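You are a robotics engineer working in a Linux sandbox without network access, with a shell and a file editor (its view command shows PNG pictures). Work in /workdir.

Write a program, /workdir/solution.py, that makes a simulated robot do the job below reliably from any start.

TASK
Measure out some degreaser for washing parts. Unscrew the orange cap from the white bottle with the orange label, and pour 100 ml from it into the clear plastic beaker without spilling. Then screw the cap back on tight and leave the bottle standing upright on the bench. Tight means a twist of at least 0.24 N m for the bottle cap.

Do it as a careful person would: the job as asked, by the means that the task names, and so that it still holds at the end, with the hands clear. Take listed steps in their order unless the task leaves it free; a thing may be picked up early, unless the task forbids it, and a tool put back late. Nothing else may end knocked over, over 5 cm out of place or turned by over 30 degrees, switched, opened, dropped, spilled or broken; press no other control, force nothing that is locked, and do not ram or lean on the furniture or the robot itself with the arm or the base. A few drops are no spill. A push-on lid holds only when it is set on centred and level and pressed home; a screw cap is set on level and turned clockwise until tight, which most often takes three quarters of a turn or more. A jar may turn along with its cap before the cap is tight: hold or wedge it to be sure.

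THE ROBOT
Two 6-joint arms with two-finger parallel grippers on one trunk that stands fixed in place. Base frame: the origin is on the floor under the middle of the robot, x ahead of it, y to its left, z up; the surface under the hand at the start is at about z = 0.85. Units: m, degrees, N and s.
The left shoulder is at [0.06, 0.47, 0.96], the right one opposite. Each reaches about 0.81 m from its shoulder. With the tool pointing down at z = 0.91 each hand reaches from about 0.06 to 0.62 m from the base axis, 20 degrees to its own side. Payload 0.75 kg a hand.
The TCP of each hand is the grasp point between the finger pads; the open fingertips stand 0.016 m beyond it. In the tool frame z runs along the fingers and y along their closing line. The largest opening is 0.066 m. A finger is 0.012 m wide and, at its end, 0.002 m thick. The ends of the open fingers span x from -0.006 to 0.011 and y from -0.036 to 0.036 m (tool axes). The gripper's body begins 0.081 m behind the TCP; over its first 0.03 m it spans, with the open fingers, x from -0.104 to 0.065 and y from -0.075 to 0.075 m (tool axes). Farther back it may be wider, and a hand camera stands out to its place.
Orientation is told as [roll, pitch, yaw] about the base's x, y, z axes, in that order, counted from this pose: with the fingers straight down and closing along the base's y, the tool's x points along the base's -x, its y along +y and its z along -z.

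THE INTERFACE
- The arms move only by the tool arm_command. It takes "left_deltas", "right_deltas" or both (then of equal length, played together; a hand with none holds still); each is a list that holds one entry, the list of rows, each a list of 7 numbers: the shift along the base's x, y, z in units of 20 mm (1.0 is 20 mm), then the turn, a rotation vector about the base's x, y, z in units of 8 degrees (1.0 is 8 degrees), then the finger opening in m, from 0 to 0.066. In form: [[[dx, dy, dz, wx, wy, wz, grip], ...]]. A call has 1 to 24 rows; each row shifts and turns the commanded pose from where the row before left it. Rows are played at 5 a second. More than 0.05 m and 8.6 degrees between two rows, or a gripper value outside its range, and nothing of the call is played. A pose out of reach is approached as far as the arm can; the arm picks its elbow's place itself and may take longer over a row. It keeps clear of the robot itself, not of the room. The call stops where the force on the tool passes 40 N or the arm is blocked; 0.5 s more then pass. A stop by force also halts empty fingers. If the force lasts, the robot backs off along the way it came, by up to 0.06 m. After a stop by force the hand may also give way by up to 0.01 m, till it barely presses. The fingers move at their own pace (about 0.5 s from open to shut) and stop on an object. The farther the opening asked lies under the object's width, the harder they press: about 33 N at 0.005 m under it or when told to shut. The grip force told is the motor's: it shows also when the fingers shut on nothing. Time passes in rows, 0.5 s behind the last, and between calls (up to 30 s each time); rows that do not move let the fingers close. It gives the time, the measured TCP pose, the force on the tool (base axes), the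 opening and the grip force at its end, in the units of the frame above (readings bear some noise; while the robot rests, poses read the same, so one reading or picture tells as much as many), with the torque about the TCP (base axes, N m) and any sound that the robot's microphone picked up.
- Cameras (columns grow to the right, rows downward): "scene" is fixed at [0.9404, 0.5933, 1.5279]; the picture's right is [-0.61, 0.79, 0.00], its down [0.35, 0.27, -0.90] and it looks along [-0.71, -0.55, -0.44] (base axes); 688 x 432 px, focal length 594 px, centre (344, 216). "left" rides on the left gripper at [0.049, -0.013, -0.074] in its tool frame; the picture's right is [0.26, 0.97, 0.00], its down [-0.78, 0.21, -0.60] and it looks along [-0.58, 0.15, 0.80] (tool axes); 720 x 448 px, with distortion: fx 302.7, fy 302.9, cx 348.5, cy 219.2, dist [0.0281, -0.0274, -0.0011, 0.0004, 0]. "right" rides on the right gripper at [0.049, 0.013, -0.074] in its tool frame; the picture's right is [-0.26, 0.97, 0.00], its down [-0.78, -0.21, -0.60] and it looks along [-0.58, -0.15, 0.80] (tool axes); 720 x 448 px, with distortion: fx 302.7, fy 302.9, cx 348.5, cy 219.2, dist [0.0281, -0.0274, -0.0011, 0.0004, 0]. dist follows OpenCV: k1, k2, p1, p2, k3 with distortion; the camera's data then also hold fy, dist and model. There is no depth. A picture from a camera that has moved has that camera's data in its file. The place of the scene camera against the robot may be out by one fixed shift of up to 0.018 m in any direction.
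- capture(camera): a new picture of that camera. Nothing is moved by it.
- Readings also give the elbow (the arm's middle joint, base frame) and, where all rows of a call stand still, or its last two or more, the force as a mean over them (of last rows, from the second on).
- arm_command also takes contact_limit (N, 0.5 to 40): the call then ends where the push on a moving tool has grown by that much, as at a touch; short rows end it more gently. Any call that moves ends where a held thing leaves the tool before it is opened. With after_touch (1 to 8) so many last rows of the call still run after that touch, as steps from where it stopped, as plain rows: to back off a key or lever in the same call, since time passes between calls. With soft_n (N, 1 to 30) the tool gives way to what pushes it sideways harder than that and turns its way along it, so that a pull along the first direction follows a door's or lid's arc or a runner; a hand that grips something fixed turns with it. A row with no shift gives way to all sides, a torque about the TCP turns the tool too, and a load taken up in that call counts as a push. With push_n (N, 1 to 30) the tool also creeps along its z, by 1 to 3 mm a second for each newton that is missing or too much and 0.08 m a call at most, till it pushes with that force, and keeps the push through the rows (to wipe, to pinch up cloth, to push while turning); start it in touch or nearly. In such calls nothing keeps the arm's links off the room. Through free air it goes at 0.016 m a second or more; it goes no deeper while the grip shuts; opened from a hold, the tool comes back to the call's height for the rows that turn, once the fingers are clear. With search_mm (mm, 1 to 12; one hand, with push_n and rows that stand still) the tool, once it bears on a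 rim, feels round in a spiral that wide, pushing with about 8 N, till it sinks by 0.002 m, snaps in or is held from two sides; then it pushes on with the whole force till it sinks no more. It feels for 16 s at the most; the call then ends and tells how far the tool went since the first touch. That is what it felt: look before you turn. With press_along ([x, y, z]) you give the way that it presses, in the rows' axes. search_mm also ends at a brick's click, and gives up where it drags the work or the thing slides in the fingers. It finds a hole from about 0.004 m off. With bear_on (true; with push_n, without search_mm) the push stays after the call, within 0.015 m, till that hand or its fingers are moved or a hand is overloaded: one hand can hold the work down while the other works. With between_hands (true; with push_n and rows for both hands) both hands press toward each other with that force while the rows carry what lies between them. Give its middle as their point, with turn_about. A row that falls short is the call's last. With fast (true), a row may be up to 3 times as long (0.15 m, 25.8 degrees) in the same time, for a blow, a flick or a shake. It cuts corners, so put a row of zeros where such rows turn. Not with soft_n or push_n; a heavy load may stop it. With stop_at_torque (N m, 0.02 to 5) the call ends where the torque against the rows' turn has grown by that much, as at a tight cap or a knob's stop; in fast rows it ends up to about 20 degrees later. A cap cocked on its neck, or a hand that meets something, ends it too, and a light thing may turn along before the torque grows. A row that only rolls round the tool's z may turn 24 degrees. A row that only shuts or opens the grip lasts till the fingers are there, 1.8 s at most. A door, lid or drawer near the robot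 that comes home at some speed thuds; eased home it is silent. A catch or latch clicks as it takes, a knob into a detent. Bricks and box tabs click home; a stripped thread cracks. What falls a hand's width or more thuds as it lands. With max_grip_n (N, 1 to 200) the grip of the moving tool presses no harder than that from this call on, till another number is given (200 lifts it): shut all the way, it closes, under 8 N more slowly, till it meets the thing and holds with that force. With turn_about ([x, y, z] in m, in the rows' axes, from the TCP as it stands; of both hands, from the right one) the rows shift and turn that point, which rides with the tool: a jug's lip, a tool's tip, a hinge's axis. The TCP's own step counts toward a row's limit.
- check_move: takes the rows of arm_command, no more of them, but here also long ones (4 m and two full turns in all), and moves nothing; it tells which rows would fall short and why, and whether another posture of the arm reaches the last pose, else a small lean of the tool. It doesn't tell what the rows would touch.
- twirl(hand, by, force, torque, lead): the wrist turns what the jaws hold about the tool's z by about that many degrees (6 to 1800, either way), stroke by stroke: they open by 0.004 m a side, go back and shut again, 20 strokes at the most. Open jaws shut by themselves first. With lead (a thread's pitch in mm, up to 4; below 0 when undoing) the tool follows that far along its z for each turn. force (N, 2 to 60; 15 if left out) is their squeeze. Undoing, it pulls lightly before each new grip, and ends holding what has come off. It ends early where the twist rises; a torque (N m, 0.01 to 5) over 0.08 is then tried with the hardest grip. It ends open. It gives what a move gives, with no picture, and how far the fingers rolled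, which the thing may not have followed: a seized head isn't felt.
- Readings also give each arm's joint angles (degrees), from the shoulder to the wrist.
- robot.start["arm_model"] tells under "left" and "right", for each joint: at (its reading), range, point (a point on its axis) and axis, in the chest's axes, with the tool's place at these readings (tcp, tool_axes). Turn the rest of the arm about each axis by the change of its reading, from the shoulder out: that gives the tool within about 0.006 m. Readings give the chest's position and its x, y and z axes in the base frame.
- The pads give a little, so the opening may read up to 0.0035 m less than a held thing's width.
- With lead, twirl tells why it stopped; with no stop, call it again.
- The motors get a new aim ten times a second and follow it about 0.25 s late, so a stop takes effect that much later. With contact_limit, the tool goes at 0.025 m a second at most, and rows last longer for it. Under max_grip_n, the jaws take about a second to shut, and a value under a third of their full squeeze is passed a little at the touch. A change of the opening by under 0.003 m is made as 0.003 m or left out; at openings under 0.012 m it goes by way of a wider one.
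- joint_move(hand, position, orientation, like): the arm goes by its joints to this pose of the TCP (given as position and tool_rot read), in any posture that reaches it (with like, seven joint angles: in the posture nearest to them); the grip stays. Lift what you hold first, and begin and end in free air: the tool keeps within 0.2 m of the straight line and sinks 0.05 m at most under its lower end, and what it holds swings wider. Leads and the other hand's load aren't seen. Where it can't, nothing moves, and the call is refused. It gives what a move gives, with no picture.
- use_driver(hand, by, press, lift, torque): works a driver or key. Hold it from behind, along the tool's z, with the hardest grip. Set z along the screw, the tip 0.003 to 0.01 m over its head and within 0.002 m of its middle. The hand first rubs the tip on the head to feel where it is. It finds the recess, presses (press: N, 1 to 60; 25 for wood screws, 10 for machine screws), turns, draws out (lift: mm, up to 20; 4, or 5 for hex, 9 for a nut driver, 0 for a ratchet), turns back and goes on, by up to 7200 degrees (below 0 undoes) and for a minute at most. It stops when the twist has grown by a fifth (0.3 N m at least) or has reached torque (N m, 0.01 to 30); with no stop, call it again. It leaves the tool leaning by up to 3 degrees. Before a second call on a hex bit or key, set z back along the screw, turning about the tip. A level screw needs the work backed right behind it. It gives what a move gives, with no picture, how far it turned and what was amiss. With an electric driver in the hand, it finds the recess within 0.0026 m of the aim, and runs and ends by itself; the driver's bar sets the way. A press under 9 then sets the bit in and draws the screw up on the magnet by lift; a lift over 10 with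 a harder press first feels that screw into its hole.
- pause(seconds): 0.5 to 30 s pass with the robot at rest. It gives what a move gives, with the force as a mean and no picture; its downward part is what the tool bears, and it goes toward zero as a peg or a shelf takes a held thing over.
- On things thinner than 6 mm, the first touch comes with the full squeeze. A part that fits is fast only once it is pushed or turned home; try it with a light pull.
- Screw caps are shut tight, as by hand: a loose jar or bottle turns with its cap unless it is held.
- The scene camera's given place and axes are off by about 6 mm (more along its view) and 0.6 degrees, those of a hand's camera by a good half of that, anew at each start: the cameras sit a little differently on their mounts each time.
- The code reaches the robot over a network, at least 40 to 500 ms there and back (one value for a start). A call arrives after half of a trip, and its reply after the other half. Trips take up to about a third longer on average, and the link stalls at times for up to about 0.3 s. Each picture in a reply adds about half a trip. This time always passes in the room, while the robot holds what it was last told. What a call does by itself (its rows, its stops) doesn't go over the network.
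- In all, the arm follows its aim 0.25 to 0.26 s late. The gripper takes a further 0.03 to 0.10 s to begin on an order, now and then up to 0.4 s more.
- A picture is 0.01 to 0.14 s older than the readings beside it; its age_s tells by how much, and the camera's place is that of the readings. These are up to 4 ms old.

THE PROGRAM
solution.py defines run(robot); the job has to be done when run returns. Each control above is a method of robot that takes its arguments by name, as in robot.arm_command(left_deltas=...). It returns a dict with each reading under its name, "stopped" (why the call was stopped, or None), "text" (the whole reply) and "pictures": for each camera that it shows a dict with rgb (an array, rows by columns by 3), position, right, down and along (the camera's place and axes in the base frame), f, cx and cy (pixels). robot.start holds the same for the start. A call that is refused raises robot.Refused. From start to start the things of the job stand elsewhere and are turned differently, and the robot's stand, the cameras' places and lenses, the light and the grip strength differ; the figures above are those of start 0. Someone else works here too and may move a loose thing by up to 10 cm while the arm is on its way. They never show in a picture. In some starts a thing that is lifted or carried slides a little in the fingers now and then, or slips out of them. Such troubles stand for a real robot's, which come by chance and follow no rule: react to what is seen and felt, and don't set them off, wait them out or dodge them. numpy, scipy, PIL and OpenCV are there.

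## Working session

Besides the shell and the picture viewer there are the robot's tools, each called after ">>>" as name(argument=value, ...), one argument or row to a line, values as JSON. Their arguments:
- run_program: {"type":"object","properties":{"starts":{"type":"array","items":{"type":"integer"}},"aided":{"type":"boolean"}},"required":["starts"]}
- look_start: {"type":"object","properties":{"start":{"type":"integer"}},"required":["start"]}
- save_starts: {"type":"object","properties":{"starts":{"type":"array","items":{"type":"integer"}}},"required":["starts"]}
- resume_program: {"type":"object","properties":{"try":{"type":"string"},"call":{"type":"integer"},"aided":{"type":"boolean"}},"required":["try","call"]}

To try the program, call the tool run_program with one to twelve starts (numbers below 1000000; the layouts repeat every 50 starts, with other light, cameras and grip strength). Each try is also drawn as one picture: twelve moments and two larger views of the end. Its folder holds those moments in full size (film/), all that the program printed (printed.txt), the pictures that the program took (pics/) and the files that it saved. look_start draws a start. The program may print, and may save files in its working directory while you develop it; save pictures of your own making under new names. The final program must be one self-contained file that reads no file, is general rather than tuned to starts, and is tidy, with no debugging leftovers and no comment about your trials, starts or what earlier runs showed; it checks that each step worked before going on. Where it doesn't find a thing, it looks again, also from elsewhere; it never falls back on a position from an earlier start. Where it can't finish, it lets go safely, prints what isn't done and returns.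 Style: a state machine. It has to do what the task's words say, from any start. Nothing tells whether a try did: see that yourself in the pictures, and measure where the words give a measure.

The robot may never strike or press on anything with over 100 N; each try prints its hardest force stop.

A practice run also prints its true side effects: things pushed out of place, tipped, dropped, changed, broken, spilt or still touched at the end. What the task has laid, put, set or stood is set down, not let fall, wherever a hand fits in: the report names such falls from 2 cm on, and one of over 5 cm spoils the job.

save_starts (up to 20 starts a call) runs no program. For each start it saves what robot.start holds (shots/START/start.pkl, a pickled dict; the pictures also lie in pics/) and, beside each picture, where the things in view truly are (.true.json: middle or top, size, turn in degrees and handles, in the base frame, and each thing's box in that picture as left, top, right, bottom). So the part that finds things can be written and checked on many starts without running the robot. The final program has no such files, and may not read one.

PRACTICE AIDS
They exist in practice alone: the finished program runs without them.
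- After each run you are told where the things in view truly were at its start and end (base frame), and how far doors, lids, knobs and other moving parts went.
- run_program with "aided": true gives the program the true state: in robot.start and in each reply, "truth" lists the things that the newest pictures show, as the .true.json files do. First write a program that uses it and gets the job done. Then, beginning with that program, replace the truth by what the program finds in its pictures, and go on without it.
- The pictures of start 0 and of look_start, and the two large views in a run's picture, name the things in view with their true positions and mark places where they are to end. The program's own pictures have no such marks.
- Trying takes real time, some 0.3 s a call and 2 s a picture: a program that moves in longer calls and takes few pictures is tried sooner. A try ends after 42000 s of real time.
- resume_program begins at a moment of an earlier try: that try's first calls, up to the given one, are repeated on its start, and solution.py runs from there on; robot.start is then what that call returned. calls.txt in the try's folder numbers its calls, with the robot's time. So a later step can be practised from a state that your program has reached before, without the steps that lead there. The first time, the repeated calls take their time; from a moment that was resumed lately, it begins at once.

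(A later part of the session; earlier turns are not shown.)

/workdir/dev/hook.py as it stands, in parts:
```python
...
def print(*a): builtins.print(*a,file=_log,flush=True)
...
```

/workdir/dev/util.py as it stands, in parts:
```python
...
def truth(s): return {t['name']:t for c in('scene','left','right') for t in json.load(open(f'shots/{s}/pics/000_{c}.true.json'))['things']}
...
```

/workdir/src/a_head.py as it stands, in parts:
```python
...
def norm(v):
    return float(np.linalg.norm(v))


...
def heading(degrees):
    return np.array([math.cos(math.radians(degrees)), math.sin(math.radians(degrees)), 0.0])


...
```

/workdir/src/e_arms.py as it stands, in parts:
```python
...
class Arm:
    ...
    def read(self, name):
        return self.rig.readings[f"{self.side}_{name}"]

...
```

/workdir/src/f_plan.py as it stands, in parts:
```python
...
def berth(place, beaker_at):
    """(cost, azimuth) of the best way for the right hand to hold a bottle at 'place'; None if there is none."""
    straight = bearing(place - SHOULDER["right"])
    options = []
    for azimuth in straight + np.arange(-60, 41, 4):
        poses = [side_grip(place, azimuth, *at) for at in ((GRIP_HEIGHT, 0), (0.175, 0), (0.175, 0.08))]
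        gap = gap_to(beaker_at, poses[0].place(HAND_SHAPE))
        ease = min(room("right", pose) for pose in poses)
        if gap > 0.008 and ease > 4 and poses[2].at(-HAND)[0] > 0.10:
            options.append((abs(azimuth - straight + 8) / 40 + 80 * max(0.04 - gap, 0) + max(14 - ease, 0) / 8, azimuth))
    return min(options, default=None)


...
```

```bash
cd /workdir; cat dev/hook.py dev/e8.py dev/e10.py dev/res.sh; cat /tmp/q3.py; cat dev/dump.py
```

```text
# ======== dev hook
import pickle, time, builtins
_log=open('log.txt','w')
def print(*a): builtins.print(*a,file=_log,flush=True)
np.set_printoptions(precision=4, suppress=True, linewidth=220)
TRUTH={}
_call=Rig.call
def call(self,name,**a):
    r=_call(self,name,**a); self.n=getattr(self,'n',0)+1
    if 'truth' in r: TRUTH.update({t['name']:t for t in r['truth']})
    if r.get('stopped') or 'out of reach' in r['text']: print(f'  [{self.n}] !!',name,[l for l in r['text'].split('\n') if 'stop' in l or 'reach' in l])
    return r
Rig.call=call
def tr():
    return ' '.join(f"{k[:1]}{n[-3:]}={TRUTH[n]['centre']}/{TRUTH[n]['tilt']}/{TRUTH[n]['yaw']:.0f}" for k,n in (('','degreaser bottle'),('','bottle cap'),('','wash beaker')) if n in TRUTH)
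def st(arm): return f"{arm.side} p={arm.pose.p} aim-p={np.round((arm.aim.p-arm.pose.p)*1000)} w={arm.width} q={arm.read('joint angles')}"
def log(job,*a): print(f"[{getattr(job.rig,'n',0)} t={job.rig.readings['time_s']}]",*a)
def wrap(name,after=None):
    f=getattr(Job,name)
    def g(self,*a,**k):
        r=f(self,*a,**k); log(self,name,after(self,r) if after else ''); return r
    g.__name__=name; setattr(Job,name,g)
def lit(v):
    if isinstance(v,Pose): return f'Pose({v.p.tolist()},{v.R.tolist()})'
    if isinstance(v,np.ndarray): return f'np.array({np.round(v,3).tolist() if v.size>100 else v.tolist()})'.replace('nan','np.nan')
    if isinstance(v,(np.floating,np.bool_,np.integer)): return repr(v.item())
    if isinstance(v,(list,tuple)): return '['+','.join(map(lit,v))+']'
    if isinstance(v,dict): return '{'+','.join(f'{k!r}:{lit(x)}' for k,x in v.items())+'}'
    return repr(v) if isinstance(v,(int,float,str,bool)) else 'None'
def save(job,tag):
    d={'job':{k:v for k,v in vars(job).items() if k not in('rig','left','right')},'n':job.rig.n,'tag':tag}
    for a in(job.left,job.right): d[a.side]={k:v for k,v in vars(a).items() if k!='rig'}
    d['readings']={k:v for k,v in job.rig.readings.items() if k.startswith(('left_','right_','time_s'))}
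    open(f'state_{job.rig.n}.txt','w').write(lit(d))
    if tag: print(f'== {job.rig.n} t={job.rig.readings["time_s"]} {tag}')
RESUME=None
def job_for(robot):
    if RESUME: robot.start={**RESUME['readings'],**robot.start}
    j=Job(robot); j.rig.n=0
    if RESUME:
        vars(j).update(RESUME['job']); vars(j.left).update(RESUME['left']); vars(j.right).update(RESUME['right']); j.rig.n=RESUME['n']
    return j
def states(j,first,stop=None):
    s=getattr(j,first)
    while s and s.__name__!=stop:
        s=s(); save(j,s.__name__ if s else 'end')
wrap('survey',lambda j,r:f'{j.bottle.p} {j.beaker_at} {tr()}')
0 and wrap('hover',lambda j,r:f'err={r*1000:.1f} cap={j.bottle.at(CAP_MIDDLE)} ax={j.bottle.axis} {st(j.right)}')
wrap('check_beaker',lambda j,r:f'{j.beaker_at} to_room={j.to_room}')
wrap('check_hold',lambda j,r:f'held={j.held.at(GRIP_HEIGHT)*1000} ax={j.held.axis} {st(j.right)} {tr()}')
wrap('sight_cap',lambda j,r:f'in tool {j.left.pose.inverse.place(r.at(CAP_TOP))*1000} {j.left.pose.R.T@r.axis} cam={j.left.camera_error*1000} {j.left.camera_known:.2f} {st(j.left)}')
wrap('take_cap',lambda j,r:f'{st(j.left)} gf={j.left.read("grip_force")} {tr()}')
wrap('sight_mouth',lambda j,r:f'cap {j.cap.at(CAP_TOP)*1000} {j.cap.axis[:2]} mouth in cap {(j.left.pose@j.cap).inverse.place(r.at(MOUTH))*1000} {((j.left.pose@j.cap).R.T@r.axis)[:2]} {tr()}')
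wrap('gauge',lambda j,r:f'tilt {j.tilt:.1f}/{angle((j.right.pose@j.held).axis,UP):.1f} V={r:.1f} off={np.round(1000*(j.right.pose.p-j.over_beaker(j.tilt).p))} rim={j.rim}')
wrap('lift',lambda j,r:st(j.right))
wrap('set_down',lambda j,r:f'{j.bottle.p} {j.bottle.axis} {tr()}')
wrap('tighten',lambda j,r:f'{j.turned:.0f} {np.round(j.twists,2)} {tr()}')
_w=Arm.wiggle
def wig(self,*a):
    r=_w(self,*a); print('   wiggle',self.pose.p,self.read('ft_force'),tr()); return r
Arm.wiggle=wig
def run(robot):
    j=job_for(robot)
    try: states(j,RESUME['tag'] if RESUME else 'survey'); builtins.print('done',round(j.volume,1),np.round(j.twists,2),round(j.turned))
    except Setback as e:
        j.rig.scene(); j.left.look(); j.right.look(); log(j,'SETBACK',e,st(j.left),st(j.right),tr()); builtins.print('SETBACK',j.rig.n,e)
def off():
    c,b=TRUTH['bottle cap']['centre'],TRUTH['degreaser bottle']['centre']
    return f"{np.round((np.array(c)-b-[0,0,.089])*1000)} tilt {TRUTH['bottle cap']['tilt']}/{TRUTH['degreaser bottle']['tilt']}"
def run(robot):
    j=job_for(robot); L=j.left; seen=Pose(j.bottle.p+j.to_left)
    miss=lambda lift:j.over_mouth(seen,lift).p-L.pose.p
    gap=lambda:float((L.pose@j.cap).at(CAP_MIDDLE)[2]-seen.at(CAP_MIDDLE)[2])
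    def dither(path,advance):
        out=[]
        for k,step in enumerate(np.diff(path,axis=0)):
            shift,spin=L.flex(step); out.append((shift+L.aim.axis*advance/(len(path)-1),spin+L.aim.axis*8*(1 if k%6<3 else -1)))
        return L.follow(out)
    res=[]
    for tech in ('spiral','hook'):
      for a in (20,110,200,290):
        o=.003*heading(a)
        L.go(j.over_mouth(seen,.028),.008,.002); seen=j.sight_mouth(seen,.005)
        if tech=='spiral':
            L.go(j.over_mouth(seen,.021),.008,.002); L.steer(miss(.021)+o)
            L.nudge((gap()-.013)*L.aim.axis,pace=.003); j.rig.scene(); print(tech,a,'start',off(),round(gap(),4))
            for n in range(2):
                t=np.linspace(0,1,49)[:,None]; r=.005*np.sin(np.pi*t)
                dither(r*(np.cos(8*np.pi*t)*[1,0,0]+np.sin(8*np.pi*t)*[0,1,0]),.008)
                j.rig.scene(); print('   ',off(),round(gap(),4),L.read('ft_force'))
                if gap()<.008: break
            res.append((tech,a,n,round(gap()*1000,1)))
        else:
            low=unit((L.pose.p-SHOULDER['left'])*[1,1,0]); low=np.cross(UP,low)
            tilt=8*np.cross(UP,low)
            g=j.over_mouth(seen,.022); g=g.turned(turn(tilt),(g@j.cap).at(.175)).shifted(.005*low+o)
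            L.go(g,.008,.002); L.steer(g.p-L.pose.p)
            L.nudge((gap()-.006)*-UP,pace=.003); j.rig.scene(); print(tech,a,'start',off(),round(gap(),4),L.read('ft_force'))
            dither(np.linspace(0,.012,19)[:,None]*-low,.003); j.rig.scene(); print('   ',off(),round(gap(),4),L.read('ft_force'))
            g=j.over_mouth(seen,gap()-.008); L.nudge(g.p-L.pose.p,turn_of(g.R@L.pose.R.T),.003)
            j.rig.scene(); print('   ',off(),round(gap(),4),L.read('ft_force'))
            res.append((tech,a,round(gap()*1000,1)))
        L.roll(L.wrist-170); L.rise(.012); L.roll(5)
    builtins.print(res)
#!/bin/bash
# res.sh RUN_startS n extra
cd /workdir; (echo -n "RESUME="; cat runs/$1/state_$2.txt; echo) > /tmp/res.py; cat src/*.py dev/hook.py /tmp/res.py "${@:3}" > solution.py; python -c "import ast;ast.parse(open('solution.py').read())"
exec(open('dev/vis.py').read())
def skin(view,pose):
    around=np.radians(bearing(pose.inverse.place(view.eye))+np.arange(-45,46,1.5))
    points=np.stack(np.broadcast_arrays(BODY_RADIUS*np.cos(around),BODY_RADIUS*np.sin(around),np.arange(.058,.126,.001)[:,None]),-1)
    return blur(np.clip(sample(view.orange,view.project(pose.place(points))),0,.2),1.5)
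held=Pose([.104,0,0],turn([0,-90,0]))
ims=[]
for s in (2,1,3,6,7,8,9):
    log=open(f'runs/039_start{s}/log.txt').read(); n=log.count('check_hold')
    fs=sorted(glob.glob(f'runs/039_start{s}/pics/*right.png'))
    if 'SETBACK' in log: fs=fs[:-1]
    S=[skin(v,v.tool@held) for v in (vw(f,.063) for f in fs[-n:])]; out=[]
    for k in range(1,len(S)):
        ref=S[0 if k<3 else 2][36:,8:-8]
        m=cv2.matchTemplate(np.pad(S[k],((0,6),(0,0)),'edge'),ref,cv2.TM_CCOEFF_NORMED); i,j=np.unravel_index(m.argmax(),m.shape)
        out.append(f'{36-i:3d},{j-8:2d} {m.max():.2f}/{m[33:40].max():.2f}')
    print(s,f'{S[0][36:,8:-8].std():.3f}',' | '.join(out))
    ims+=[cv2.resize((x[::-1]*1270).astype(np.uint8),None,fx=2,fy=2) for x in S]+[np.zeros((4,4),np.uint8)]*(7-len(S))
sheet(ims,7)
print()
for s in (2,1,3,6,7,8,9):
    log=open(f'runs/039_start{s}/log.txt').read(); n=log.count('check_hold')
    fs=sorted(glob.glob(f'runs/039_start{s}/pics/*right.png'))
    if 'SETBACK' in log: fs=fs[:-1]
    S=[skin(v,v.tool@held) for v in (vw(f,.063) for f in fs[-n:])]; out=[]
    for k in range(1,len(S)):
        ref=S[0 if k<3 else 2]; c=ref[6:-6,8:-8]
        out.append(cv2.matchTemplate(S[k],c,cv2.TM_SQDIFF).min()/c.size/(c.var()+.0012))
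    print(s,np.round(out,2))
print('cap')
for s in (1,6,8,9):
    st=sorted(glob.glob(f'runs/039_start{s}/state_*.txt'),key=lambda f:int(f.split('_')[-1][:-4]))
    D=[eval(open(f).read()) for f in st]; cap=[d for d in D if d['tag']=='carry'][0]['job']['cap']; out=[]
    fs=[f for f in sorted(glob.glob(f'runs/039_start{s}/pics/*left.png'))]
    for f in fs:
        v=vw(f,.032); v.hidden[:]=0
        if v.orange[230:300,300:380].mean()<.1: continue
        p,(a,)=refind(v,v.tool@cap,loose_cap,CAP_MIDDLE,.003,1.); q,(b,)=refind(v,v.tool@cap,loose_cap,CAP_MIDDLE,.012,20.)
        out.append((a,b,angle(q.axis,(v.tool@cap).axis),norm(q.at(CAP_MIDDLE)-p.at(CAP_MIDDLE))*1000))
    out=np.array(out); print(s,len(out),'min',out.min(0),'med',np.median(out,0),'max',out.max(0))
def dump(j):
    L,R=j.left,j.right
    foot=np.array([*(j.beaker_at+j.to_room)[:2],BENCH])
    L.grip(OPEN)
    v=L.look(); b=find_beaker(v,foot); b,_=refind(v,b,beaker,RIM,.004,4)
    a=bearing(b.p-SHOULDER['left'])
    L.grip(.04)
    g=lambda h:Pose(b.at(h)+.041*heading(a+90),pointing(a,40))
    L.swing_to(g(.14)); L.go(g(.125),.01,.003)
    v=L.look(); b2=find_beaker(v,foot); b=b2 or b
    L.go(g(.078),.008,.003); L.grip(0); log(j,st(L))
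    L.go(g(.2),.01,.01)
    L.go(Pose(b.at(.2)-.15*heading(a),pointing(a,10)),.02,.01)
    L.roll(165 if L.wrist>0 else -165); j.rig.call('pause',seconds=8); j.rig.scene(); log(j,tr())
```

```bash
cd /workdir; ls runs | tail -40; cat runs/039_start1/log.txt | cut -c1-260 | head -150
```

```text
011_start14
012_start14
013_start14
014_start0
015_start0
016_start0
017_start0
018_start0
019_start0
020_start0
021_start0
022_start0
023_start0
024_start0
025_start0
026_start0
027_start0
028_start0
029_start0
030_start0
031_start0
032_start0
033_start0
034_start0
035_start0
036_start0
037_start0
038_start1
038_start2
038_start3
038_start4
039_start1
039_start2
039_start3
039_start5
039_start6
039_start7
039_start8
039_start9
040_start6
[2 t=2.0] survey [0.4462 0.1041 0.85  ] [ 0.4155 -0.111   0.9358] tle=[0.439, 0.112, 0.944]/0/-83 cap=[0.439, 0.112, 1.033]/0/-83 ker=[0.409, -0.107, 0.895]/0/-31
== 2 t=2.0 approach
[8 t=11.8] check_beaker [ 0.381  -0.0769  0.936 ] to_room=[ 0.0346 -0.0343  0.    ]
== 12 t=18.4 straddle
[13 t=18.4] check_beaker [ 0.3894 -0.0741  0.9359] to_room=[ 0.0261 -0.037   0.    ]
== 31 t=40.0 grasp
[39 t=50.7] check_hold held=[-3.4424  0.4924  1.8753] ax=[-1.     -0.0048 -0.0064] right p=[0.4285 0.1368 0.95  ] aim-p=[-0.  2. 14.] w=0.0632 q=[68.7, 53.7, 0.0, 64.3, 58.7, -46.1, -53.8] tle=[0.439, 0.112, 0.944]/0/-83 cap=[0.439, 0.112, 1.034]/0/-83 ker=[0.
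== 39 t=50.7 bring
[40 t=50.7] check_beaker [ 0.395  -0.0727  0.9353] to_room=[ 0.0203 -0.038  -0.    ]
[45 t=58.5] lift right p=[0.4285 0.1386 0.9678] aim-p=[-0. -0. 56.] w=0.0632 q=[68.8, 51.3, 0.0, 63.3, 64.9, -43.1, -62.3]
[48 t=62.1] check_hold held=[-3.5102  0.4466  1.9533] ax=[-0.9998 -0.0039 -0.0188] right p=[0.3575 0.1911 0.9775] aim-p=[-1. -2. 48.] w=0.0632 q=[69.2, 48.0, 0.0, 69.6, 25.3, -30.3, -25.2] tle=[0.371, 0.174, 0.981]/4/-56 cap=[0.372, 0.168, 1.07]/4/-56 ker=[0.4
[63 t=78.6] check_hold held=[11.6159 -0.2283  6.6894] ax=[-0.9986  0.0357 -0.0399] right p=[0.3579 0.1872 0.9374] aim-p=[ 2.  1. 10.] w=0.0632 q=[69.1, 51.9, 0.0, 70.8, 22.1, -35.2, -23.3] tle=[0.376, 0.174, 0.944]/0/-55 cap=[0.376, 0.174, 1.033]/0/-55 ker=[0.
[63 t=78.6] set_down [0.3757 0.1896 0.8228] [-0.1258  0.0248  0.9917] tle=[0.376, 0.174, 0.944]/0/-55 cap=[0.376, 0.174, 1.033]/0/-55 ker=[0.409, -0.107, 0.895]/0/-31
== 63 t=78.6 centre
[66 t=82.5] sight_cap in tool [15.3383  3.0707 74.5151] [-0.1318 -0.0051 -0.9913] cam=[-1.764   0.1375  0.0403] 0.66 left p=[0.3789 0.1658 1.1167] aim-p=[0. 0. 5.] w=0.066 q=[43.8, 12.0, 0.0, 63.8, -0.4, 95.9, -0.3]
== 68 t=86.2 unscrew
[71 t=90.2] sight_cap in tool [-0.791   1.1711 37.4678] [-0.0092  0.0078 -0.9999] cam=[-1.764   0.1375  0.0403] 0.66 left p=[0.3773 0.1739 1.0777] aim-p=[ 0. -0.  4.] w=0.066 q=[43.5, 15.7, 0.0, 65.8, -1.0, 98.8, -164.9]
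[77 t=96.9] sight_cap in tool [-0.0142 -0.4647 21.6933] [ 0.0006  0.0012 -1.    ] cam=[-1.764   0.1375  0.0403] 0.66 left p=[0.3752 0.173  1.0618] aim-p=[-1.  3. 20.] w=0.066 q=[44.0, 14.7, 0.0, 70.3, -1.5, 94.8, -164.3]
[85 t=105.9] sight_cap in tool [-1.0519 -0.0796  3.0314] [ 0.0133  0.0032 -0.9999] cam=[-1.764   0.1375  0.0403] 0.66 left p=[0.3766 0.173  1.044 ] aim-p=[ 0. -0.  7.] w=0.066 q=[43.9, 14.1, 0.0, 74.5, -1.5, 90.4, -164.3]
[93 t=114.4] sight_cap in tool [-0.9523 -0.2914 -0.0446] [-0.0023 -0.0002 -1.    ] cam=[-1.764   0.1375  0.0403] 0.66 left p=[0.3765 0.1728 1.0408] aim-p=[-2.  1.  9.] w=0.066 q=[43.9, 14.8, 0.0, 74.2, -1.5, 91.0, -164.3]
[101 t=123.3] sight_cap in tool [-0.6767 -0.7299  1.5816] [-0.0006  0.0036 -1.    ] cam=[-1.764   0.1375  0.0403] 0.66 left p=[0.376  0.1728 1.0422] aim-p=[-1.  2. 19.] w=0.066 q=[43.9, 14.6, 0.0, 74.1, -1.3, 91.1, -164.3]
[102 t=126.1] take_cap left p=[0.376  0.1729 1.043 ] aim-p=[-1.  2. 19.] w=0.0318 q=[43.9, 14.5, 0.0, 74.1, -1.4, 91.1, -164.3] gf=33.1 tle=[0.376, 0.175, 0.944]/0/-55 cap=[0.376, 0.175, 1.034]/0/-55 ker=[0.409, -0.107, 0.895]/0/-31
[108 t=136.5] sight_mouth cap [-0.9791 -0.2198  2.3868] [-0.0006  0.0036] mouth in cap [  0.5874   0.1741 159.3543] [ 0.0165 -0.0029] tle=[0.376, 0.175, 0.944]/0/-55 cap=[0.375, 0.175, 1.063]/0/-86 ker=[0.409, -0.107, 0.895]/0/-31
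== 108 t=136.5 carry
[111 t=140.6] check_beaker [ 0.3951 -0.0726  0.9353] to_room=[ 0.0203 -0.038  -0.    ]
[116 t=147.6] lift right p=[0.3573 0.1883 0.9524] aim-p=[ 2. -0. 55.] w=0.0632 q=[69.1, 49.0, 0.0, 70.6, 26.3, -29.0, -28.2]
[119 t=152.5] check_hold held=[11.2048 -1.0734 10.1764] ax=[-1.      0.0085  0.0029] right p=[0.3488 0.1675 1.0879] aim-p=[-2. -7. 53.] w=0.0632 q=[69.2, 33.4, 0.0, 71.9, 47.1, -17.3, -50.6] tle=[0.366, 0.154, 1.092]/3/-54 cap=[0.304, 0.448, 1.154]/7/-117 ker=
== 122 t=160.0 take_aim
[132 t=174.3] check_hold held=[ 8.4114 -2.9846 10.7058] ax=[-0.9995  0.0168 -0.0279] right p=[ 0.3975 -0.1489  1.0162] aim-p=[2. 1. 9.] w=0.0632 q=[63.8, 11.9, 0.0, 126.5, 61.4, -66.7, -94.9] tle=[0.404, -0.182, 1.014]/56/-114 cap=[0.268, 0.075, 1.06]/35/13 ke
== 141 t=186.3 pour
[142 t=186.3] gauge tilt 58.0/58.9 V=0.0 off=[ 0. -3.  0.] rim=[ 0.4041 -0.0871  0.9287]
[144 t=188.7] gauge tilt 62.0/62.2 V=0.0 off=[1. 2. 2.] rim=[ 0.4036 -0.0876  0.9298]
[146 t=190.8] gauge tilt 65.5/65.5 V=0.0 off=[0. 1. 1.] rim=[ 0.4037 -0.0882  0.929 ]
[148 t=192.9] gauge tilt 68.6/68.7 V=0.0 off=[-0.  0. -1.] rim=[ 0.4036 -0.0885  0.9296]
[150 t=194.7] gauge tilt 71.2/71.3 V=0.0 off=[-0.  1. -0.] rim=[ 0.4036 -0.0885  0.9296]
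[152 t=196.5] gauge tilt 73.6/73.8 V=0.0 off=[-0.  1.  2.] rim=[ 0.4036 -0.0885  0.9296]
[154 t=198.3] gauge tilt 75.6/75.9 V=0.0 off=[-0.  1.  4.] rim=[ 0.4036 -0.0885  0.9296]
[156 t=200.0] gauge tilt 77.4/78.3 V=0.0 off=[-0.  2.  4.] rim=[ 0.4036 -0.0885  0.9296]
[158 t=201.8] gauge tilt 79.0/79.6 V=0.0 off=[-1.  2.  3.] rim=[ 0.4036 -0.0885  0.9296]
[160 t=203.6] gauge tilt 80.4/80.9 V=0.0 off=[-1.  2.  3.] rim=[ 0.4036 -0.0885  0.9296]
[162 t=205.5] gauge tilt 81.6/82.1 V=0.0 off=[-1.  2.  3.] rim=[ 0.4036 -0.0885  0.9296]
[164 t=207.3] gauge tilt 82.8/83.4 V=0.0 off=[-5. 10.  3.] rim=[ 0.4086 -0.0965  0.9298]
[166 t=209.3] gauge tilt 84.0/84.7 V=0.0 off=[-3.  9.  1.] rim=[ 0.4115 -0.1034  0.929 ]
[168 t=211.1] gauge tilt 85.2/86.3 V=24.6 off=[-1.  0. -5.] rim=[ 0.4115 -0.1034  0.929 ]
[170 t=213.2] gauge tilt 85.2/86.5 V=0.0 off=[-1. -0. -5.] rim=[ 0.4115 -0.1034  0.929 ]
[172 t=215.0] gauge tilt 86.4/88.4 V=21.8 off=[-0. -1. -7.] rim=[ 0.4115 -0.1034  0.929 ]
[174 t=217.1] gauge tilt 86.4/88.4 V=41.7 off=[-0. -1. -7.] rim=[ 0.4115 -0.1034  0.929 ]
[176 t=219.1] gauge tilt 87.1/89.3 V=52.5 off=[-4.  9.  2.] rim=[ 0.4156 -0.1131  0.9266]
[178 t=221.2] gauge tilt 87.1/89.2 V=50.9 off=[-4. 10.  2.] rim=[ 0.4155 -0.113   0.927 ]
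[180 t=223.3] gauge tilt 87.1/89.1 V=61.3 off=[-4.  9.  2.] rim=[ 0.4157 -0.1126  0.9272]
[182 t=225.4] gauge tilt 87.1/89.1 V=65.0 off=[-4.  9.  3.] rim=[ 0.4157 -0.1126  0.9272]
[184 t=227.4] gauge tilt 87.8/89.4 V=67.3 off=[-0.  2.  1.] rim=[ 0.4165 -0.114   0.9272]
[186 t=229.3] gauge tilt 88.5/90.2 V=79.2 off=[-2.  5.  1.] rim=[ 0.4176 -0.1166  0.9268]
[188 t=231.4] gauge tilt 88.5/90.3 V=82.1 off=[-2.  5.  1.] rim=[ 0.4176 -0.1166  0.9268]
[190 t=233.0] gauge tilt 89.2/90.8 V=78.2 off=[1. 1. 0.] rim=[ 0.4176 -0.1166  0.9268]
[192 t=234.9] gauge tilt 89.9/91.6 V=101.8 off=[ 0.  0. -1.] rim=[ 0.4176 -0.1166  0.9268]
== 193 t=236.8 top_up
[195 t=239.6] gauge tilt 84.9/86.9 V=94.2 off=[-0. -1.  2.] rim=[ 0.4176 -0.1166  0.9268]
[198 t=246.7] gauge tilt 84.9/86.9 V=98.8 off=[-0. -1.  2.] rim=[ 0.4176 -0.1166  0.9268]
== 198 t=246.7 put_back
[207 t=262.0] check_beaker [ 0.3957 -0.0741  0.9372] to_room=[ 0.0203 -0.038  -0.    ]
[210 t=269.9] check_hold held=[ 4.4499 -0.8434  9.7726] ax=[-0.9958 -0.043   0.081 ] right p=[0.3551 0.1844 1.0397] aim-p=[-1.  1. 20.] w=0.063 q=[69.2, 41.1, 0.0, 70.2, 31.4, -25.0, -35.0] tle=[0.373, 0.171, 1.045]/1/-55 cap=[0.304, 0.448, 1.154]/8/-117 ker=[
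[218 t=281.2] check_hold held=[13.202  -3.1215 10.7981] ax=[-0.9944 -0.087   0.0598] right p=[0.3578 0.1829 0.9374] aim-p=[ 0.  2. 12.] w=0.0636 q=[68.6, 54.7, 0.0, 71.1, 15.8, -45.1, -22.3] tle=[0.386, 0.179, 0.945]/3/-64 cap=[0.303, 0.448, 1.154]/8/-117 ker=
[218 t=281.2] set_down [0.3802 0.1934 0.8232] [-0.1084 -0.0273  0.9937] tle=[0.386, 0.179, 0.945]/3/-64 cap=[0.303, 0.448, 1.154]/8/-117 ker=[0.409, -0.107, 0.895]/0/-31
== 218 t=281.2 offer
[222 t=285.9] sight_mouth cap [-1.2055 -0.2988  2.6032] [-0.0006  0.0036] mouth in cap [  6.756    6.7286 120.7592] [ 0.0819 -0.0183] tle=[0.386, 0.179, 0.945]/2/-64 cap=[0.372, 0.186, 1.101]/6/-85 ker=[0.409, -0.107, 0.895]/0/-31
[225 t=289.8] sight_mouth cap [-1.2133  0.0132  2.7435] [-0.0006  0.0036] mouth in cap [  0.3907   0.4201 142.9624] [0.0011 0.0015] tle=[0.386, 0.179, 0.945]/3/-64 cap=[0.385, 0.184, 1.081]/2/-85 ker=[0.409, -0.107, 0.895]/0/-31
== 225 t=289.8 seat
[228 t=292.9] sight_mouth cap [-1.2055 -0.2164  2.637 ] [-0.0006  0.0036] mouth in cap [ -0.8771  -1.0799 156.2092] [-0.0349  0.0076] tle=[0.386, 0.18, 0.945]/3/-64 cap=[0.388, 0.184, 1.067]/2/-84 ker=[0.409, -0.107, 0.895]/0/-31
[234 t=299.3] sight_mouth cap [-1.3311 -0.0745  3.0496] [-0.0006  0.0036] mouth in cap [  0.4508   0.6499 164.2825] [ 0.004  -0.0015] tle=[0.386, 0.18, 0.945]/3/-64 cap=[0.385, 0.184, 1.059]/2/-84 ker=[0.409, -0.107, 0.895]/0/-31
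[242 t=307.2] sight_mouth cap [-1.1061 -0.6047  2.6904] [-0.0006  0.0036] mouth in cap [  0.0036   0.6126 162.4261] [ 0.012  -0.0021] tle=[0.386, 0.18, 0.945]/3/-64 cap=[0.385, 0.184, 1.061]/3/-84 ker=[0.409, -0.107, 0.895]/0/-31
   wiggle [0.3876 0.1805 1.0563] [13.6, -11.3, 6.5] tle=[0.387, 0.179, 0.945]/2/-64 cap=[0.388, 0.182, 1.047]/3/-84 ker=[0.409, -0.107, 0.895]/0/-31
   wiggle [0.3871 0.1808 1.0513] [8.3, -8.9, 2.5] tle=[0.387, 0.18, 0.945]/2/-64 cap=[0.387, 0.182, 1.042]/3/-84 ker=[0.409, -0.107, 0.895]/0/-31
== 249 t=325.5 tighten
  [252] !! arm_command ['stopped in row 24 (left hand): the torque grew by the amount asked; the commanded pose is now the measured one']
[261 t=346.5] tighten 268 [ 0.05 -0.21  0.2   0.28  0.25  0.31  0.32  0.36  0.34  0.34  0.4 ] tle=[0.389, 0.182, 0.945]/3/-71 cap=[0.386, 0.187, 1.035]/4/8 ker=[0.409, -0.107, 0.895]/0/-31
== 261 t=346.5 let_go
[272 t=363.1] sight_cap in tool [ 2.6321  6.0529 65.4831] [-0.0025  0.0668 -0.9978] cam=[-1.2513 -0.1307 -0.8602] 0.75 left p=[0.3841 0.1837 1.1076] aim-p=[ 0. -1. -3.] w=0.0658 q=[41.3, 13.2, 0.0, 63.7, 0.2, 99.1, -105.3]
== 273 t=367.5 end
```

```bash
cd /workdir; for s in 3 6 7 8 9; do echo "start $s"; grep -E "gauge|== .*(top_up|put_back)" runs/039_start$s/log.txt | awk '/gauge/{split($5,a,"/"); if (a[1]>79) printf "%s%s %s | ", substr($2,3,5)":", a[1], substr($6,3)} /==/{printf "\n  %s: ", $4}'; echo; grep -h SETBACK runs/039_start$s/log.txt | cut -c1-420; done; cat dev/vis.py; sed -n 1,30p dev/util.py
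```

```text
start 3
166.1:80.4 0.0 | 167.8:81.6 0.0 | 169.4:82.8 0.0 | 171.1:84.0 0.0 | 172.7:85.2 18.7 | 174.7:85.2 36.1 | 176.6:85.2 49.5 | 178.6:85.2 48.6 | 180.5:85.2 57.8 | 182.4:85.2 58.1 | 184.1:85.9 72.5 | 185.7:86.6 71.4 | 187.6:86.6 77.6 | 189.5:86.6 73.5 | 191.2:87.3 77.9 | 192.8:88.0 79.1 | 194.4:88.7 93.6 | 
  top_up: 199.0:83.7 115.2 | 
  put_back: 
[177 t=213.5] SETBACK joint_move was refused: it found no way there; nothing moved left p=[ 0.4224 -0.0892  0.9985] aim-p=[ 1.  0. 16.] w=0.0323 q=[58.4, 39.4, 0.0, 51.4, -6.2, 48.7, -92.6] right p=[ 0.5286 -0.2747  1.1014] aim-p=[1. 0. 8.] w=0.063 q=[41.1, 8.2, 0.0, 111.2, 70.1, -59.0, -54.3] tle=[0.527, -0.275, 1.092]/4/-118 cap=[0.426, -0.092, 0.994]/41/12 ker=[0.523, -0.265, 0.895]/0/-128
start 6
247.4:80.4 0.0 | 249.7:81.6 0.0 | 252.0:82.8 0.0 | 254.3:84.0 0.0 | 256.6:85.2 0.0 | 258.9:86.4 0.0 | 261.3:87.6 0.0 | 263.6:88.8 0.0 | 265.9:90.0 41.6 | 268.6:90.0 60.6 | 271.2:90.0 68.9 | 273.8:90.0 72.6 | 276.4:90.0 75.8 | 279.1:90.0 86.6 | 281.3:90.7 89.0 | 
  top_up: 286.9:85.7 84.6 | 296.7:85.7 87.4 | 306.4:85.7 89.7 | 317.5:86.3 92.6 | 328.3:86.9 96.0 | 337.6:87.5 100.4 | 
  put_back: 
[284 t=475.0] SETBACK the left hand does not see the open bottle left p=[0.3725 0.1492 1.0625] aim-p=[-1.  3.  5.] w=0.0322 q=[44.6, 14.0, 0.0, 71.3, 2.5, 89.4, 163.4] right p=[0.3722 0.1594 0.9396] aim-p=[-1. -1.  7.] w=0.0629 q=[67.3, 47.6, 0.0, 77.7, 22.4, -35.8, -24.8] tle=[0.374, 0.156, 0.944]/0/177 cap=[0.376, 0.154, 1.047]/2/146 ker=[0.361, -0.236, 0.895]/0/-129
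start 7
141.2:80.4 0.0 | 142.4:81.6 0.0 | 143.6:82.8 0.0 | 144.7:84.0 0.0 | 145.9:85.2 0.0 | 147.0:86.4 0.0 | 148.2:87.6 35.9 | 149.6:87.6 38.3 | 151.0:87.6 50.9 | 152.4:87.6 55.6 | 153.8:87.6 61.6 | 155.2:87.6 56.5 | 156.7:87.6 58.2 | 157.9:88.3 61.2 | 159.0:89.0 71.0 | 160.1:89.7 68.5 | 161.6:89.7 82.7 | 162.8:89.7 97.1 | 
  top_up: 166.6:84.7 94.3 | 172.2:84.7 96.4 | 177.7:84.7 97.9 | 183.3:84.7 100.1 | 
  put_back: 
[196 t=196.2] SETBACK joint_move was refused: it found no way there; nothing moved left p=[0.4039 0.0324 0.9832] aim-p=[ 0. -1. 12.] w=0.0322 q=[57.5, 17.9, 0.0, 90.2, -27.2, 36.5, -60.4] right p=[ 0.5251 -0.049   1.102 ] aim-p=[-2. -1. 15.] w=0.0634 q=[59.3, 37.8, 0.0, 63.6, 85.2, -68.7, -79.2] tle=[0.54, -0.055, 1.083]/3/43 cap=[0.413, 0.033, 0.973]/40/-172 ker=[0.541, -0.056, 0.895]/0/170
start 8
154.0:80.4 0.0 | 155.6:81.6 121.8 | 
  top_up: 
[188 t=267.1] SETBACK the level does not reach the dose left p=[ 0.3051 -0.0931  0.9687] aim-p=[-0. -2. 15.] w=0.0318 q=[71.4, 29.8, 0.0, 73.8, -23.9, 40.6, -65.2] right p=[ 0.4276 -0.2942  0.9706] aim-p=[2. 1. 8.] w=0.06 q=[37.3, 9.0, 0.0, 149.2, 26.2, -70.8, -89.2] tle=[0.425, -0.329, 0.969]/82/-161 cap=[0.31, -0.098, 0.964]/41/-49 ker=[0.399, -0.227, 0.895]/0/59
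start 9
184.7:80.4 0.0 | 186.4:81.6 0.0 | 188.1:82.8 0.0 | 189.7:84.0 0.0 | 191.4:85.2 0.0 | 193.1:86.4 112.5 | 
  top_up: 197.6:81.4 39.4 | 206.6:81.4 55.5 | 215.6:81.4 64.2 | 224.6:81.4 66.9 | 234.7:82.0 76.7 | 243.8:82.0 78.1 | 253.8:82.6 87.7 | 262.7:82.6 92.7 | 271.8:83.2 100.7 | 
  put_back: 
[202 t=287.3] SETBACK joint_move was refused: it found no way there; nothing moved left p=[ 0.4148 -0.0963  0.971 ] aim-p=[ 0. -1. 18.] w=0.0323 q=[62.4, 42.8, 0.0, 50.5, -19.7, 50.3, -71.4] right p=[ 0.5282 -0.2176  1.0959] aim-p=[-1.  0. 11.] w=0.0646 q=[46.7, 13.9, 0.0, 103.7, 73.7, -60.8, -59.2] tle=[0.539, -0.214, 1.081]/1/178 cap=[0.418, -0.104, 0.962]/41/-57 ker=[0.539, -0.21, 0.895]/0/43
for _f in sorted(__import__('glob').glob('/workdir/src/[a-d]_*.py')): exec(open(_f).read())
exec(open('/workdir/dev/util.py').read())
np.set_printoptions(precision=4, suppress=True, linewidth=200)
def draw(view,pose,contours,box=None,size=500,pad=12):
    uv=np.vstack([view.project(pose.place(c[0])) for c in contours if len(c[0])])
    if box is None:
        lo,hi=uv.min(0)-pad,uv.max(0)+pad; c=(lo+hi)/2; r=(hi-lo).max()/2
    else: c,r=np.array(box[:2]),box[2]
    k=size/(2*r); A=np.array([[k,0,-k*(c[0]-r)],[0,k,-k*(c[1]-r)]])
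    im=cv2.warpAffine(view.rgb.astype(np.uint8),A,(size,size),flags=cv2.INTER_CUBIC)
    for p in uv: cv2.circle(im,tuple(int(round(x*16)) for x in A@[*p,1]),20,(0,255,0),-1,cv2.LINE_AA,4)
    return im
R0=np.diag([-1.,1,-1])
MOUNT={h:Pose([.0486,s*.0133,-.074],np.array([[-s*.256,.9667,0],[-.7762,-s*.2055,-.596],[-.5763,-s*.1526,.803]]).T) for h,s in (('left',-1),('right',1))}
def vw(f,w=.066):
    c=load(f); h=f[:-4].split('_')[-1]
    if h=='scene': return View(c)
    return View(c,Pose(c['position'],np.array([c['right'],c['down'],c['along']]).T)@MOUNT[h].inverse,w)
import json,glob,pickle,numpy as np,cv2
from PIL import Image
def load(f):
    c=json.load(open(f[:-4]+'.json'))
    c={k:(np.array(v) if isinstance(v,list) else v) for k,v in c.items()}
    c['rgb']=np.array(Image.open(f).convert('RGB')); return c
def truth(s): return {t['name']:t for c in('scene','left','right') for t in json.load(open(f'shots/{s}/pics/000_{c}.true.json'))['things']}
def sheet(ims,cols,out='dev/v.png'):
    h=max(i.shape[0] for i in ims); w=max(i.shape[1] for i in ims)
    M=np.zeros((h*((len(ims)+cols-1)//cols),w*cols,3),np.uint8)
    for k,i in enumerate(ims): M[(k//cols)*h:(k//cols)*h+i.shape[0],(k%cols)*w:(k%cols)*w+i.shape[1]]=i if i.ndim==3 else i[...,None]
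    Image.fromarray(M).save(out)
COL=[(0,0,0),(230,25,75),(60,180,75),(0,130,200),(245,130,48),(145,30,180),(70,200,200),(240,50,230),(128,128,0),(128,0,0),(0,0,128),(128,128,128)]
def plot(curves,w=780,h=420,xstep=5,title=''):
    im=np.full((h,w,3),255,np.uint8); xs=np.concatenate([c[0] for c in curves]); ys=np.concatenate([c[1] for c in curves])
    x0,x1,y0,y1=xs.min(),xs.max(),np.nanmin(ys),np.nanmax(ys)+1e-9
    X=lambda x:(np.asarray(x)-x0)/(x1-x0)*(w-50)+45; Y=lambda y:h-20-(np.asarray(y)-y0)/(y1-y0)*(h-30)
    for x in np.arange(np.ceil(x0/xstep)*xstep,x1,xstep): cv2.line(im,(int(X(x)),0),(int(X(x)),h-18),(220,)*3); cv2.putText(im,f'{x:g}',(int(X(x))-8,h-5),0,.4,(0,0,0))
    st=10**np.floor(np.log10((y1-y0)/2.5))
    if (y1-y0)/st>12: st*=2
    for y in np.arange(np.ceil(y0/st)*st,y1,st): cv2.line(im,(45,int(Y(y))),(w,int(Y(y))),(220,)*3); cv2.putText(im,f'{y:.3g}',(0,int(Y(y))+4),0,.4,(0,0,0))
    for k,c in enumerate(curves):
        cv2.polylines(im,[np.round(np.c_[X(c[0]),Y(np.nan_to_num(c[1]))]*16).astype(np.int32)],False,COL[k%12],1,cv2.LINE_AA,4)
        if len(c)>2: cv2.putText(im,str(c[2]),(w-60,14+14*k),0,.45,COL[k%12])
    cv2.putText(im,title,(60,14),0,.5,(0,0,0)); return im
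```

```bash
cd /workdir; cat > /tmp/b1.py <<'E'
import glob
for f in sorted(glob.glob('/workdir/src/[a-f]_*.py')): exec(open(f).read().replace('gap > 0.008','gap > 0.005'))
exec(open('/workdir/dev/util.py').read())
rng=np.random.default_rng(0)
L=[]
for s in range(30):
    t=truth(s); b=np.array(t['degreaser bottle']['centre']); k=np.array(t['wash beaker']['centre']); b[2]=.85; L.append((b,k))
    w=berth(b,k); print(s,b[:2],k[:2],round(norm((b-k)[:2]),3),w and np.round(w,1), round(norm((b-SHOULDER['left'])[:2]),2),[ (n,v['centre']) for n,v in t.items() if n not in('degreaser bottle','wash beaker','bottle cap')] if s<3 else '')
n=bad=0; B=[]
for b,k in L:
    for i in range(12):
        d=rng.uniform(.04,.1)*heading(rng.uniform(0,360)); b2,k2=(b+d,k) if i%2 else (b,k+d)
        if norm((b2-k2)[:2])<.095: continue
        n+=1
        if berth(b2,k2) is None: bad+=1; B.append((round(norm((b2-SHOULDER['left'])[:2]),2),round(norm((b2-SHOULDER['right'])[:2]),2),round(norm((b2-k2)[:2]),2)))
print(n,bad,B)
E
time python /tmp/b1.py
```

```text
0 [ 0.462 -0.044] [ 0.512 -0.183] 0.148 [ 0.3 26.7] 0.65 [('test lead plug', [0.591, 0.516, 0.855]), ('lock ring', [0.6, -0.38, 0.9])]
1 [0.439 0.112] [ 0.409 -0.107] 0.221 [ 0.1 44.9] 0.52 [('microfibre cloth', [0.38, -0.562, 0.853]), ('nail brush', [0.52, -0.42, 0.867]), ('lock ring', [0.55, -0.33, 0.9]), ('yellow harness brake connector', [0.549, 0.189, 0.865]), ('blue-ringed harness throttle connector', [0.559, 0.203, 0.868]), ('green harness display connector', [0.57, 0.201, 0.876]), ('yellow-ringed harness brake connector', [0.557, 0.228, 0.864]), ('wiring harness', [0.545, 0.239, 0.857]), ('sponge', [0.48, -0.73, 0.866]), ('harness branch', [0.583, 0.247, 0.858]), ('harness cable', [0.59, 0.219, 0.859])]
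2 [0.408 0.056] [ 0.473 -0.075] 0.146 [ 0.4 32.5] 0.54 [('yellow harness brake connector', [0.599, 0.189, 0.865]), ('blue-ringed harness throttle connector', [0.609, 0.203, 0.868]), ('green harness display connector', [0.62, 0.201, 0.876]), ('yellow-ringed harness brake connector', [0.607, 0.228, 0.864]), ('wiring harness', [0.595, 0.239, 0.857]), ('harness branch', [0.633, 0.247, 0.858]), ('harness cable', [0.64, 0.218, 0.859])]
3 [0.497 0.041] [ 0.523 -0.265] 0.307 [ 0.  41.5] 0.61 
4 [0.351 0.096] [ 0.319 -0.14 ] 0.238 [ 0.2 46.8] 0.47 
5 [0.38  0.169] [0.361 0.015] 0.155 [ 3.3 27.4] 0.44 
6 [0.463 0.   ] [ 0.361 -0.236] 0.257 [ 0.2 37.4] 0.62 
7 [0.476 0.086] [ 0.541 -0.056] 0.156 [ 0.3 33.2] 0.57 
8 [ 0.487 -0.032] [ 0.399 -0.227] 0.214 [ 0.3 25.7] 0.66 
9 [0.425 0.138] [ 0.539 -0.21 ] 0.366 [ 0. 51.] 0.49 
10 [0.469 0.051] [ 0.487 -0.203] 0.255 [ 0.  43.9] 0.59 
11 [0.469 0.12 ] [ 0.463 -0.146] 0.266 [ 0.  47.3] 0.54 
12 [0.367 0.067] [ 0.457 -0.153] 0.238 [ 0.  52.2] 0.51 
13 [0.549 0.072] [ 0.447 -0.133] 0.229 [ 0.3 27.9] 0.63 
14 [0.461 0.126] [ 0.499 -0.142] 0.271 [ 0.  48.1] 0.53 
15 [0.458 0.063] [ 0.537 -0.127] 0.206 [ 0.  45.3] 0.57 
16 [0.405 0.064] [ 0.334 -0.157] 0.232 [ 0.3 37.1] 0.53 
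17 [0.396 0.041] [ 0.408 -0.119] 0.16 [ 0.8 16.7] 0.54 
18 [ 0.398 -0.019] [ 0.367 -0.28 ] 0.263 [ 0.  45.2] 0.59 
19 [0.384 0.208] [ 0.347 -0.159] 0.369 [ 0.  56.5] 0.42 
20 [0.495 0.096] [ 0.424 -0.251] 0.354 [ 0.  44.5] 0.57 
21 [0.39  0.014] [ 0.501 -0.259] 0.295 [ 0.  47.7] 0.56 
22 [0.526 0.085] [ 0.496 -0.203] 0.29 [ 0. 42.] 0.6 
23 [0.416 0.073] [ 0.435 -0.185] 0.259 [ 0.  48.8] 0.53 
24 [0.415 0.135] [ 0.341 -0.096] 0.243 [ 0.3 39.6] 0.49 
25 [0.456 0.132] [ 0.457 -0.162] 0.294 [ 0.  48.7] 0.52 
26 [0.442 0.093] [ 0.577 -0.163] 0.289 [ 0.  47.8] 0.54 
27 [0.441 0.167] [ 0.452 -0.043] 0.21 [ 0.1 47.1] 0.49 
28 [0.495 0.157] [ 0.419 -0.214] 0.379 [ 0.3 47.2] 0.54 
29 [0.436 0.18 ] [ 0.441 -0.032] 0.212 [ 0.1 48. ] 0.47 
351 21 [(0.44, 0.71, 0.15), (0.44, 0.71, 0.1), (0.39, 0.8, 0.25), (0.44, 0.71, 0.11), (0.44, 0.8, 0.24), (0.55, 0.79, 0.32), (0.64, 0.81, 0.3), (0.63, 0.73, 0.17), (0.67, 0.82, 0.31), (0.6, 0.82, 0.32), (0.53, 0.81, 0.35), (0.43, 0.8, 0.41), (0.44, 0.79, 0.4), (0.38, 0.8, 0.42), (0.51, 0.79, 0.45), (0.45, 0.8, 0.27), (0.57, 0.79, 0.4), (0.52, 0.81, 0.43), (0.48, 0.82, 0.45), (0.45, 0.84, 0.3), (0.5, 0.84, 0.28)]
real	0m4.318s
user	0m4.146s
sys	0m0.135s
```

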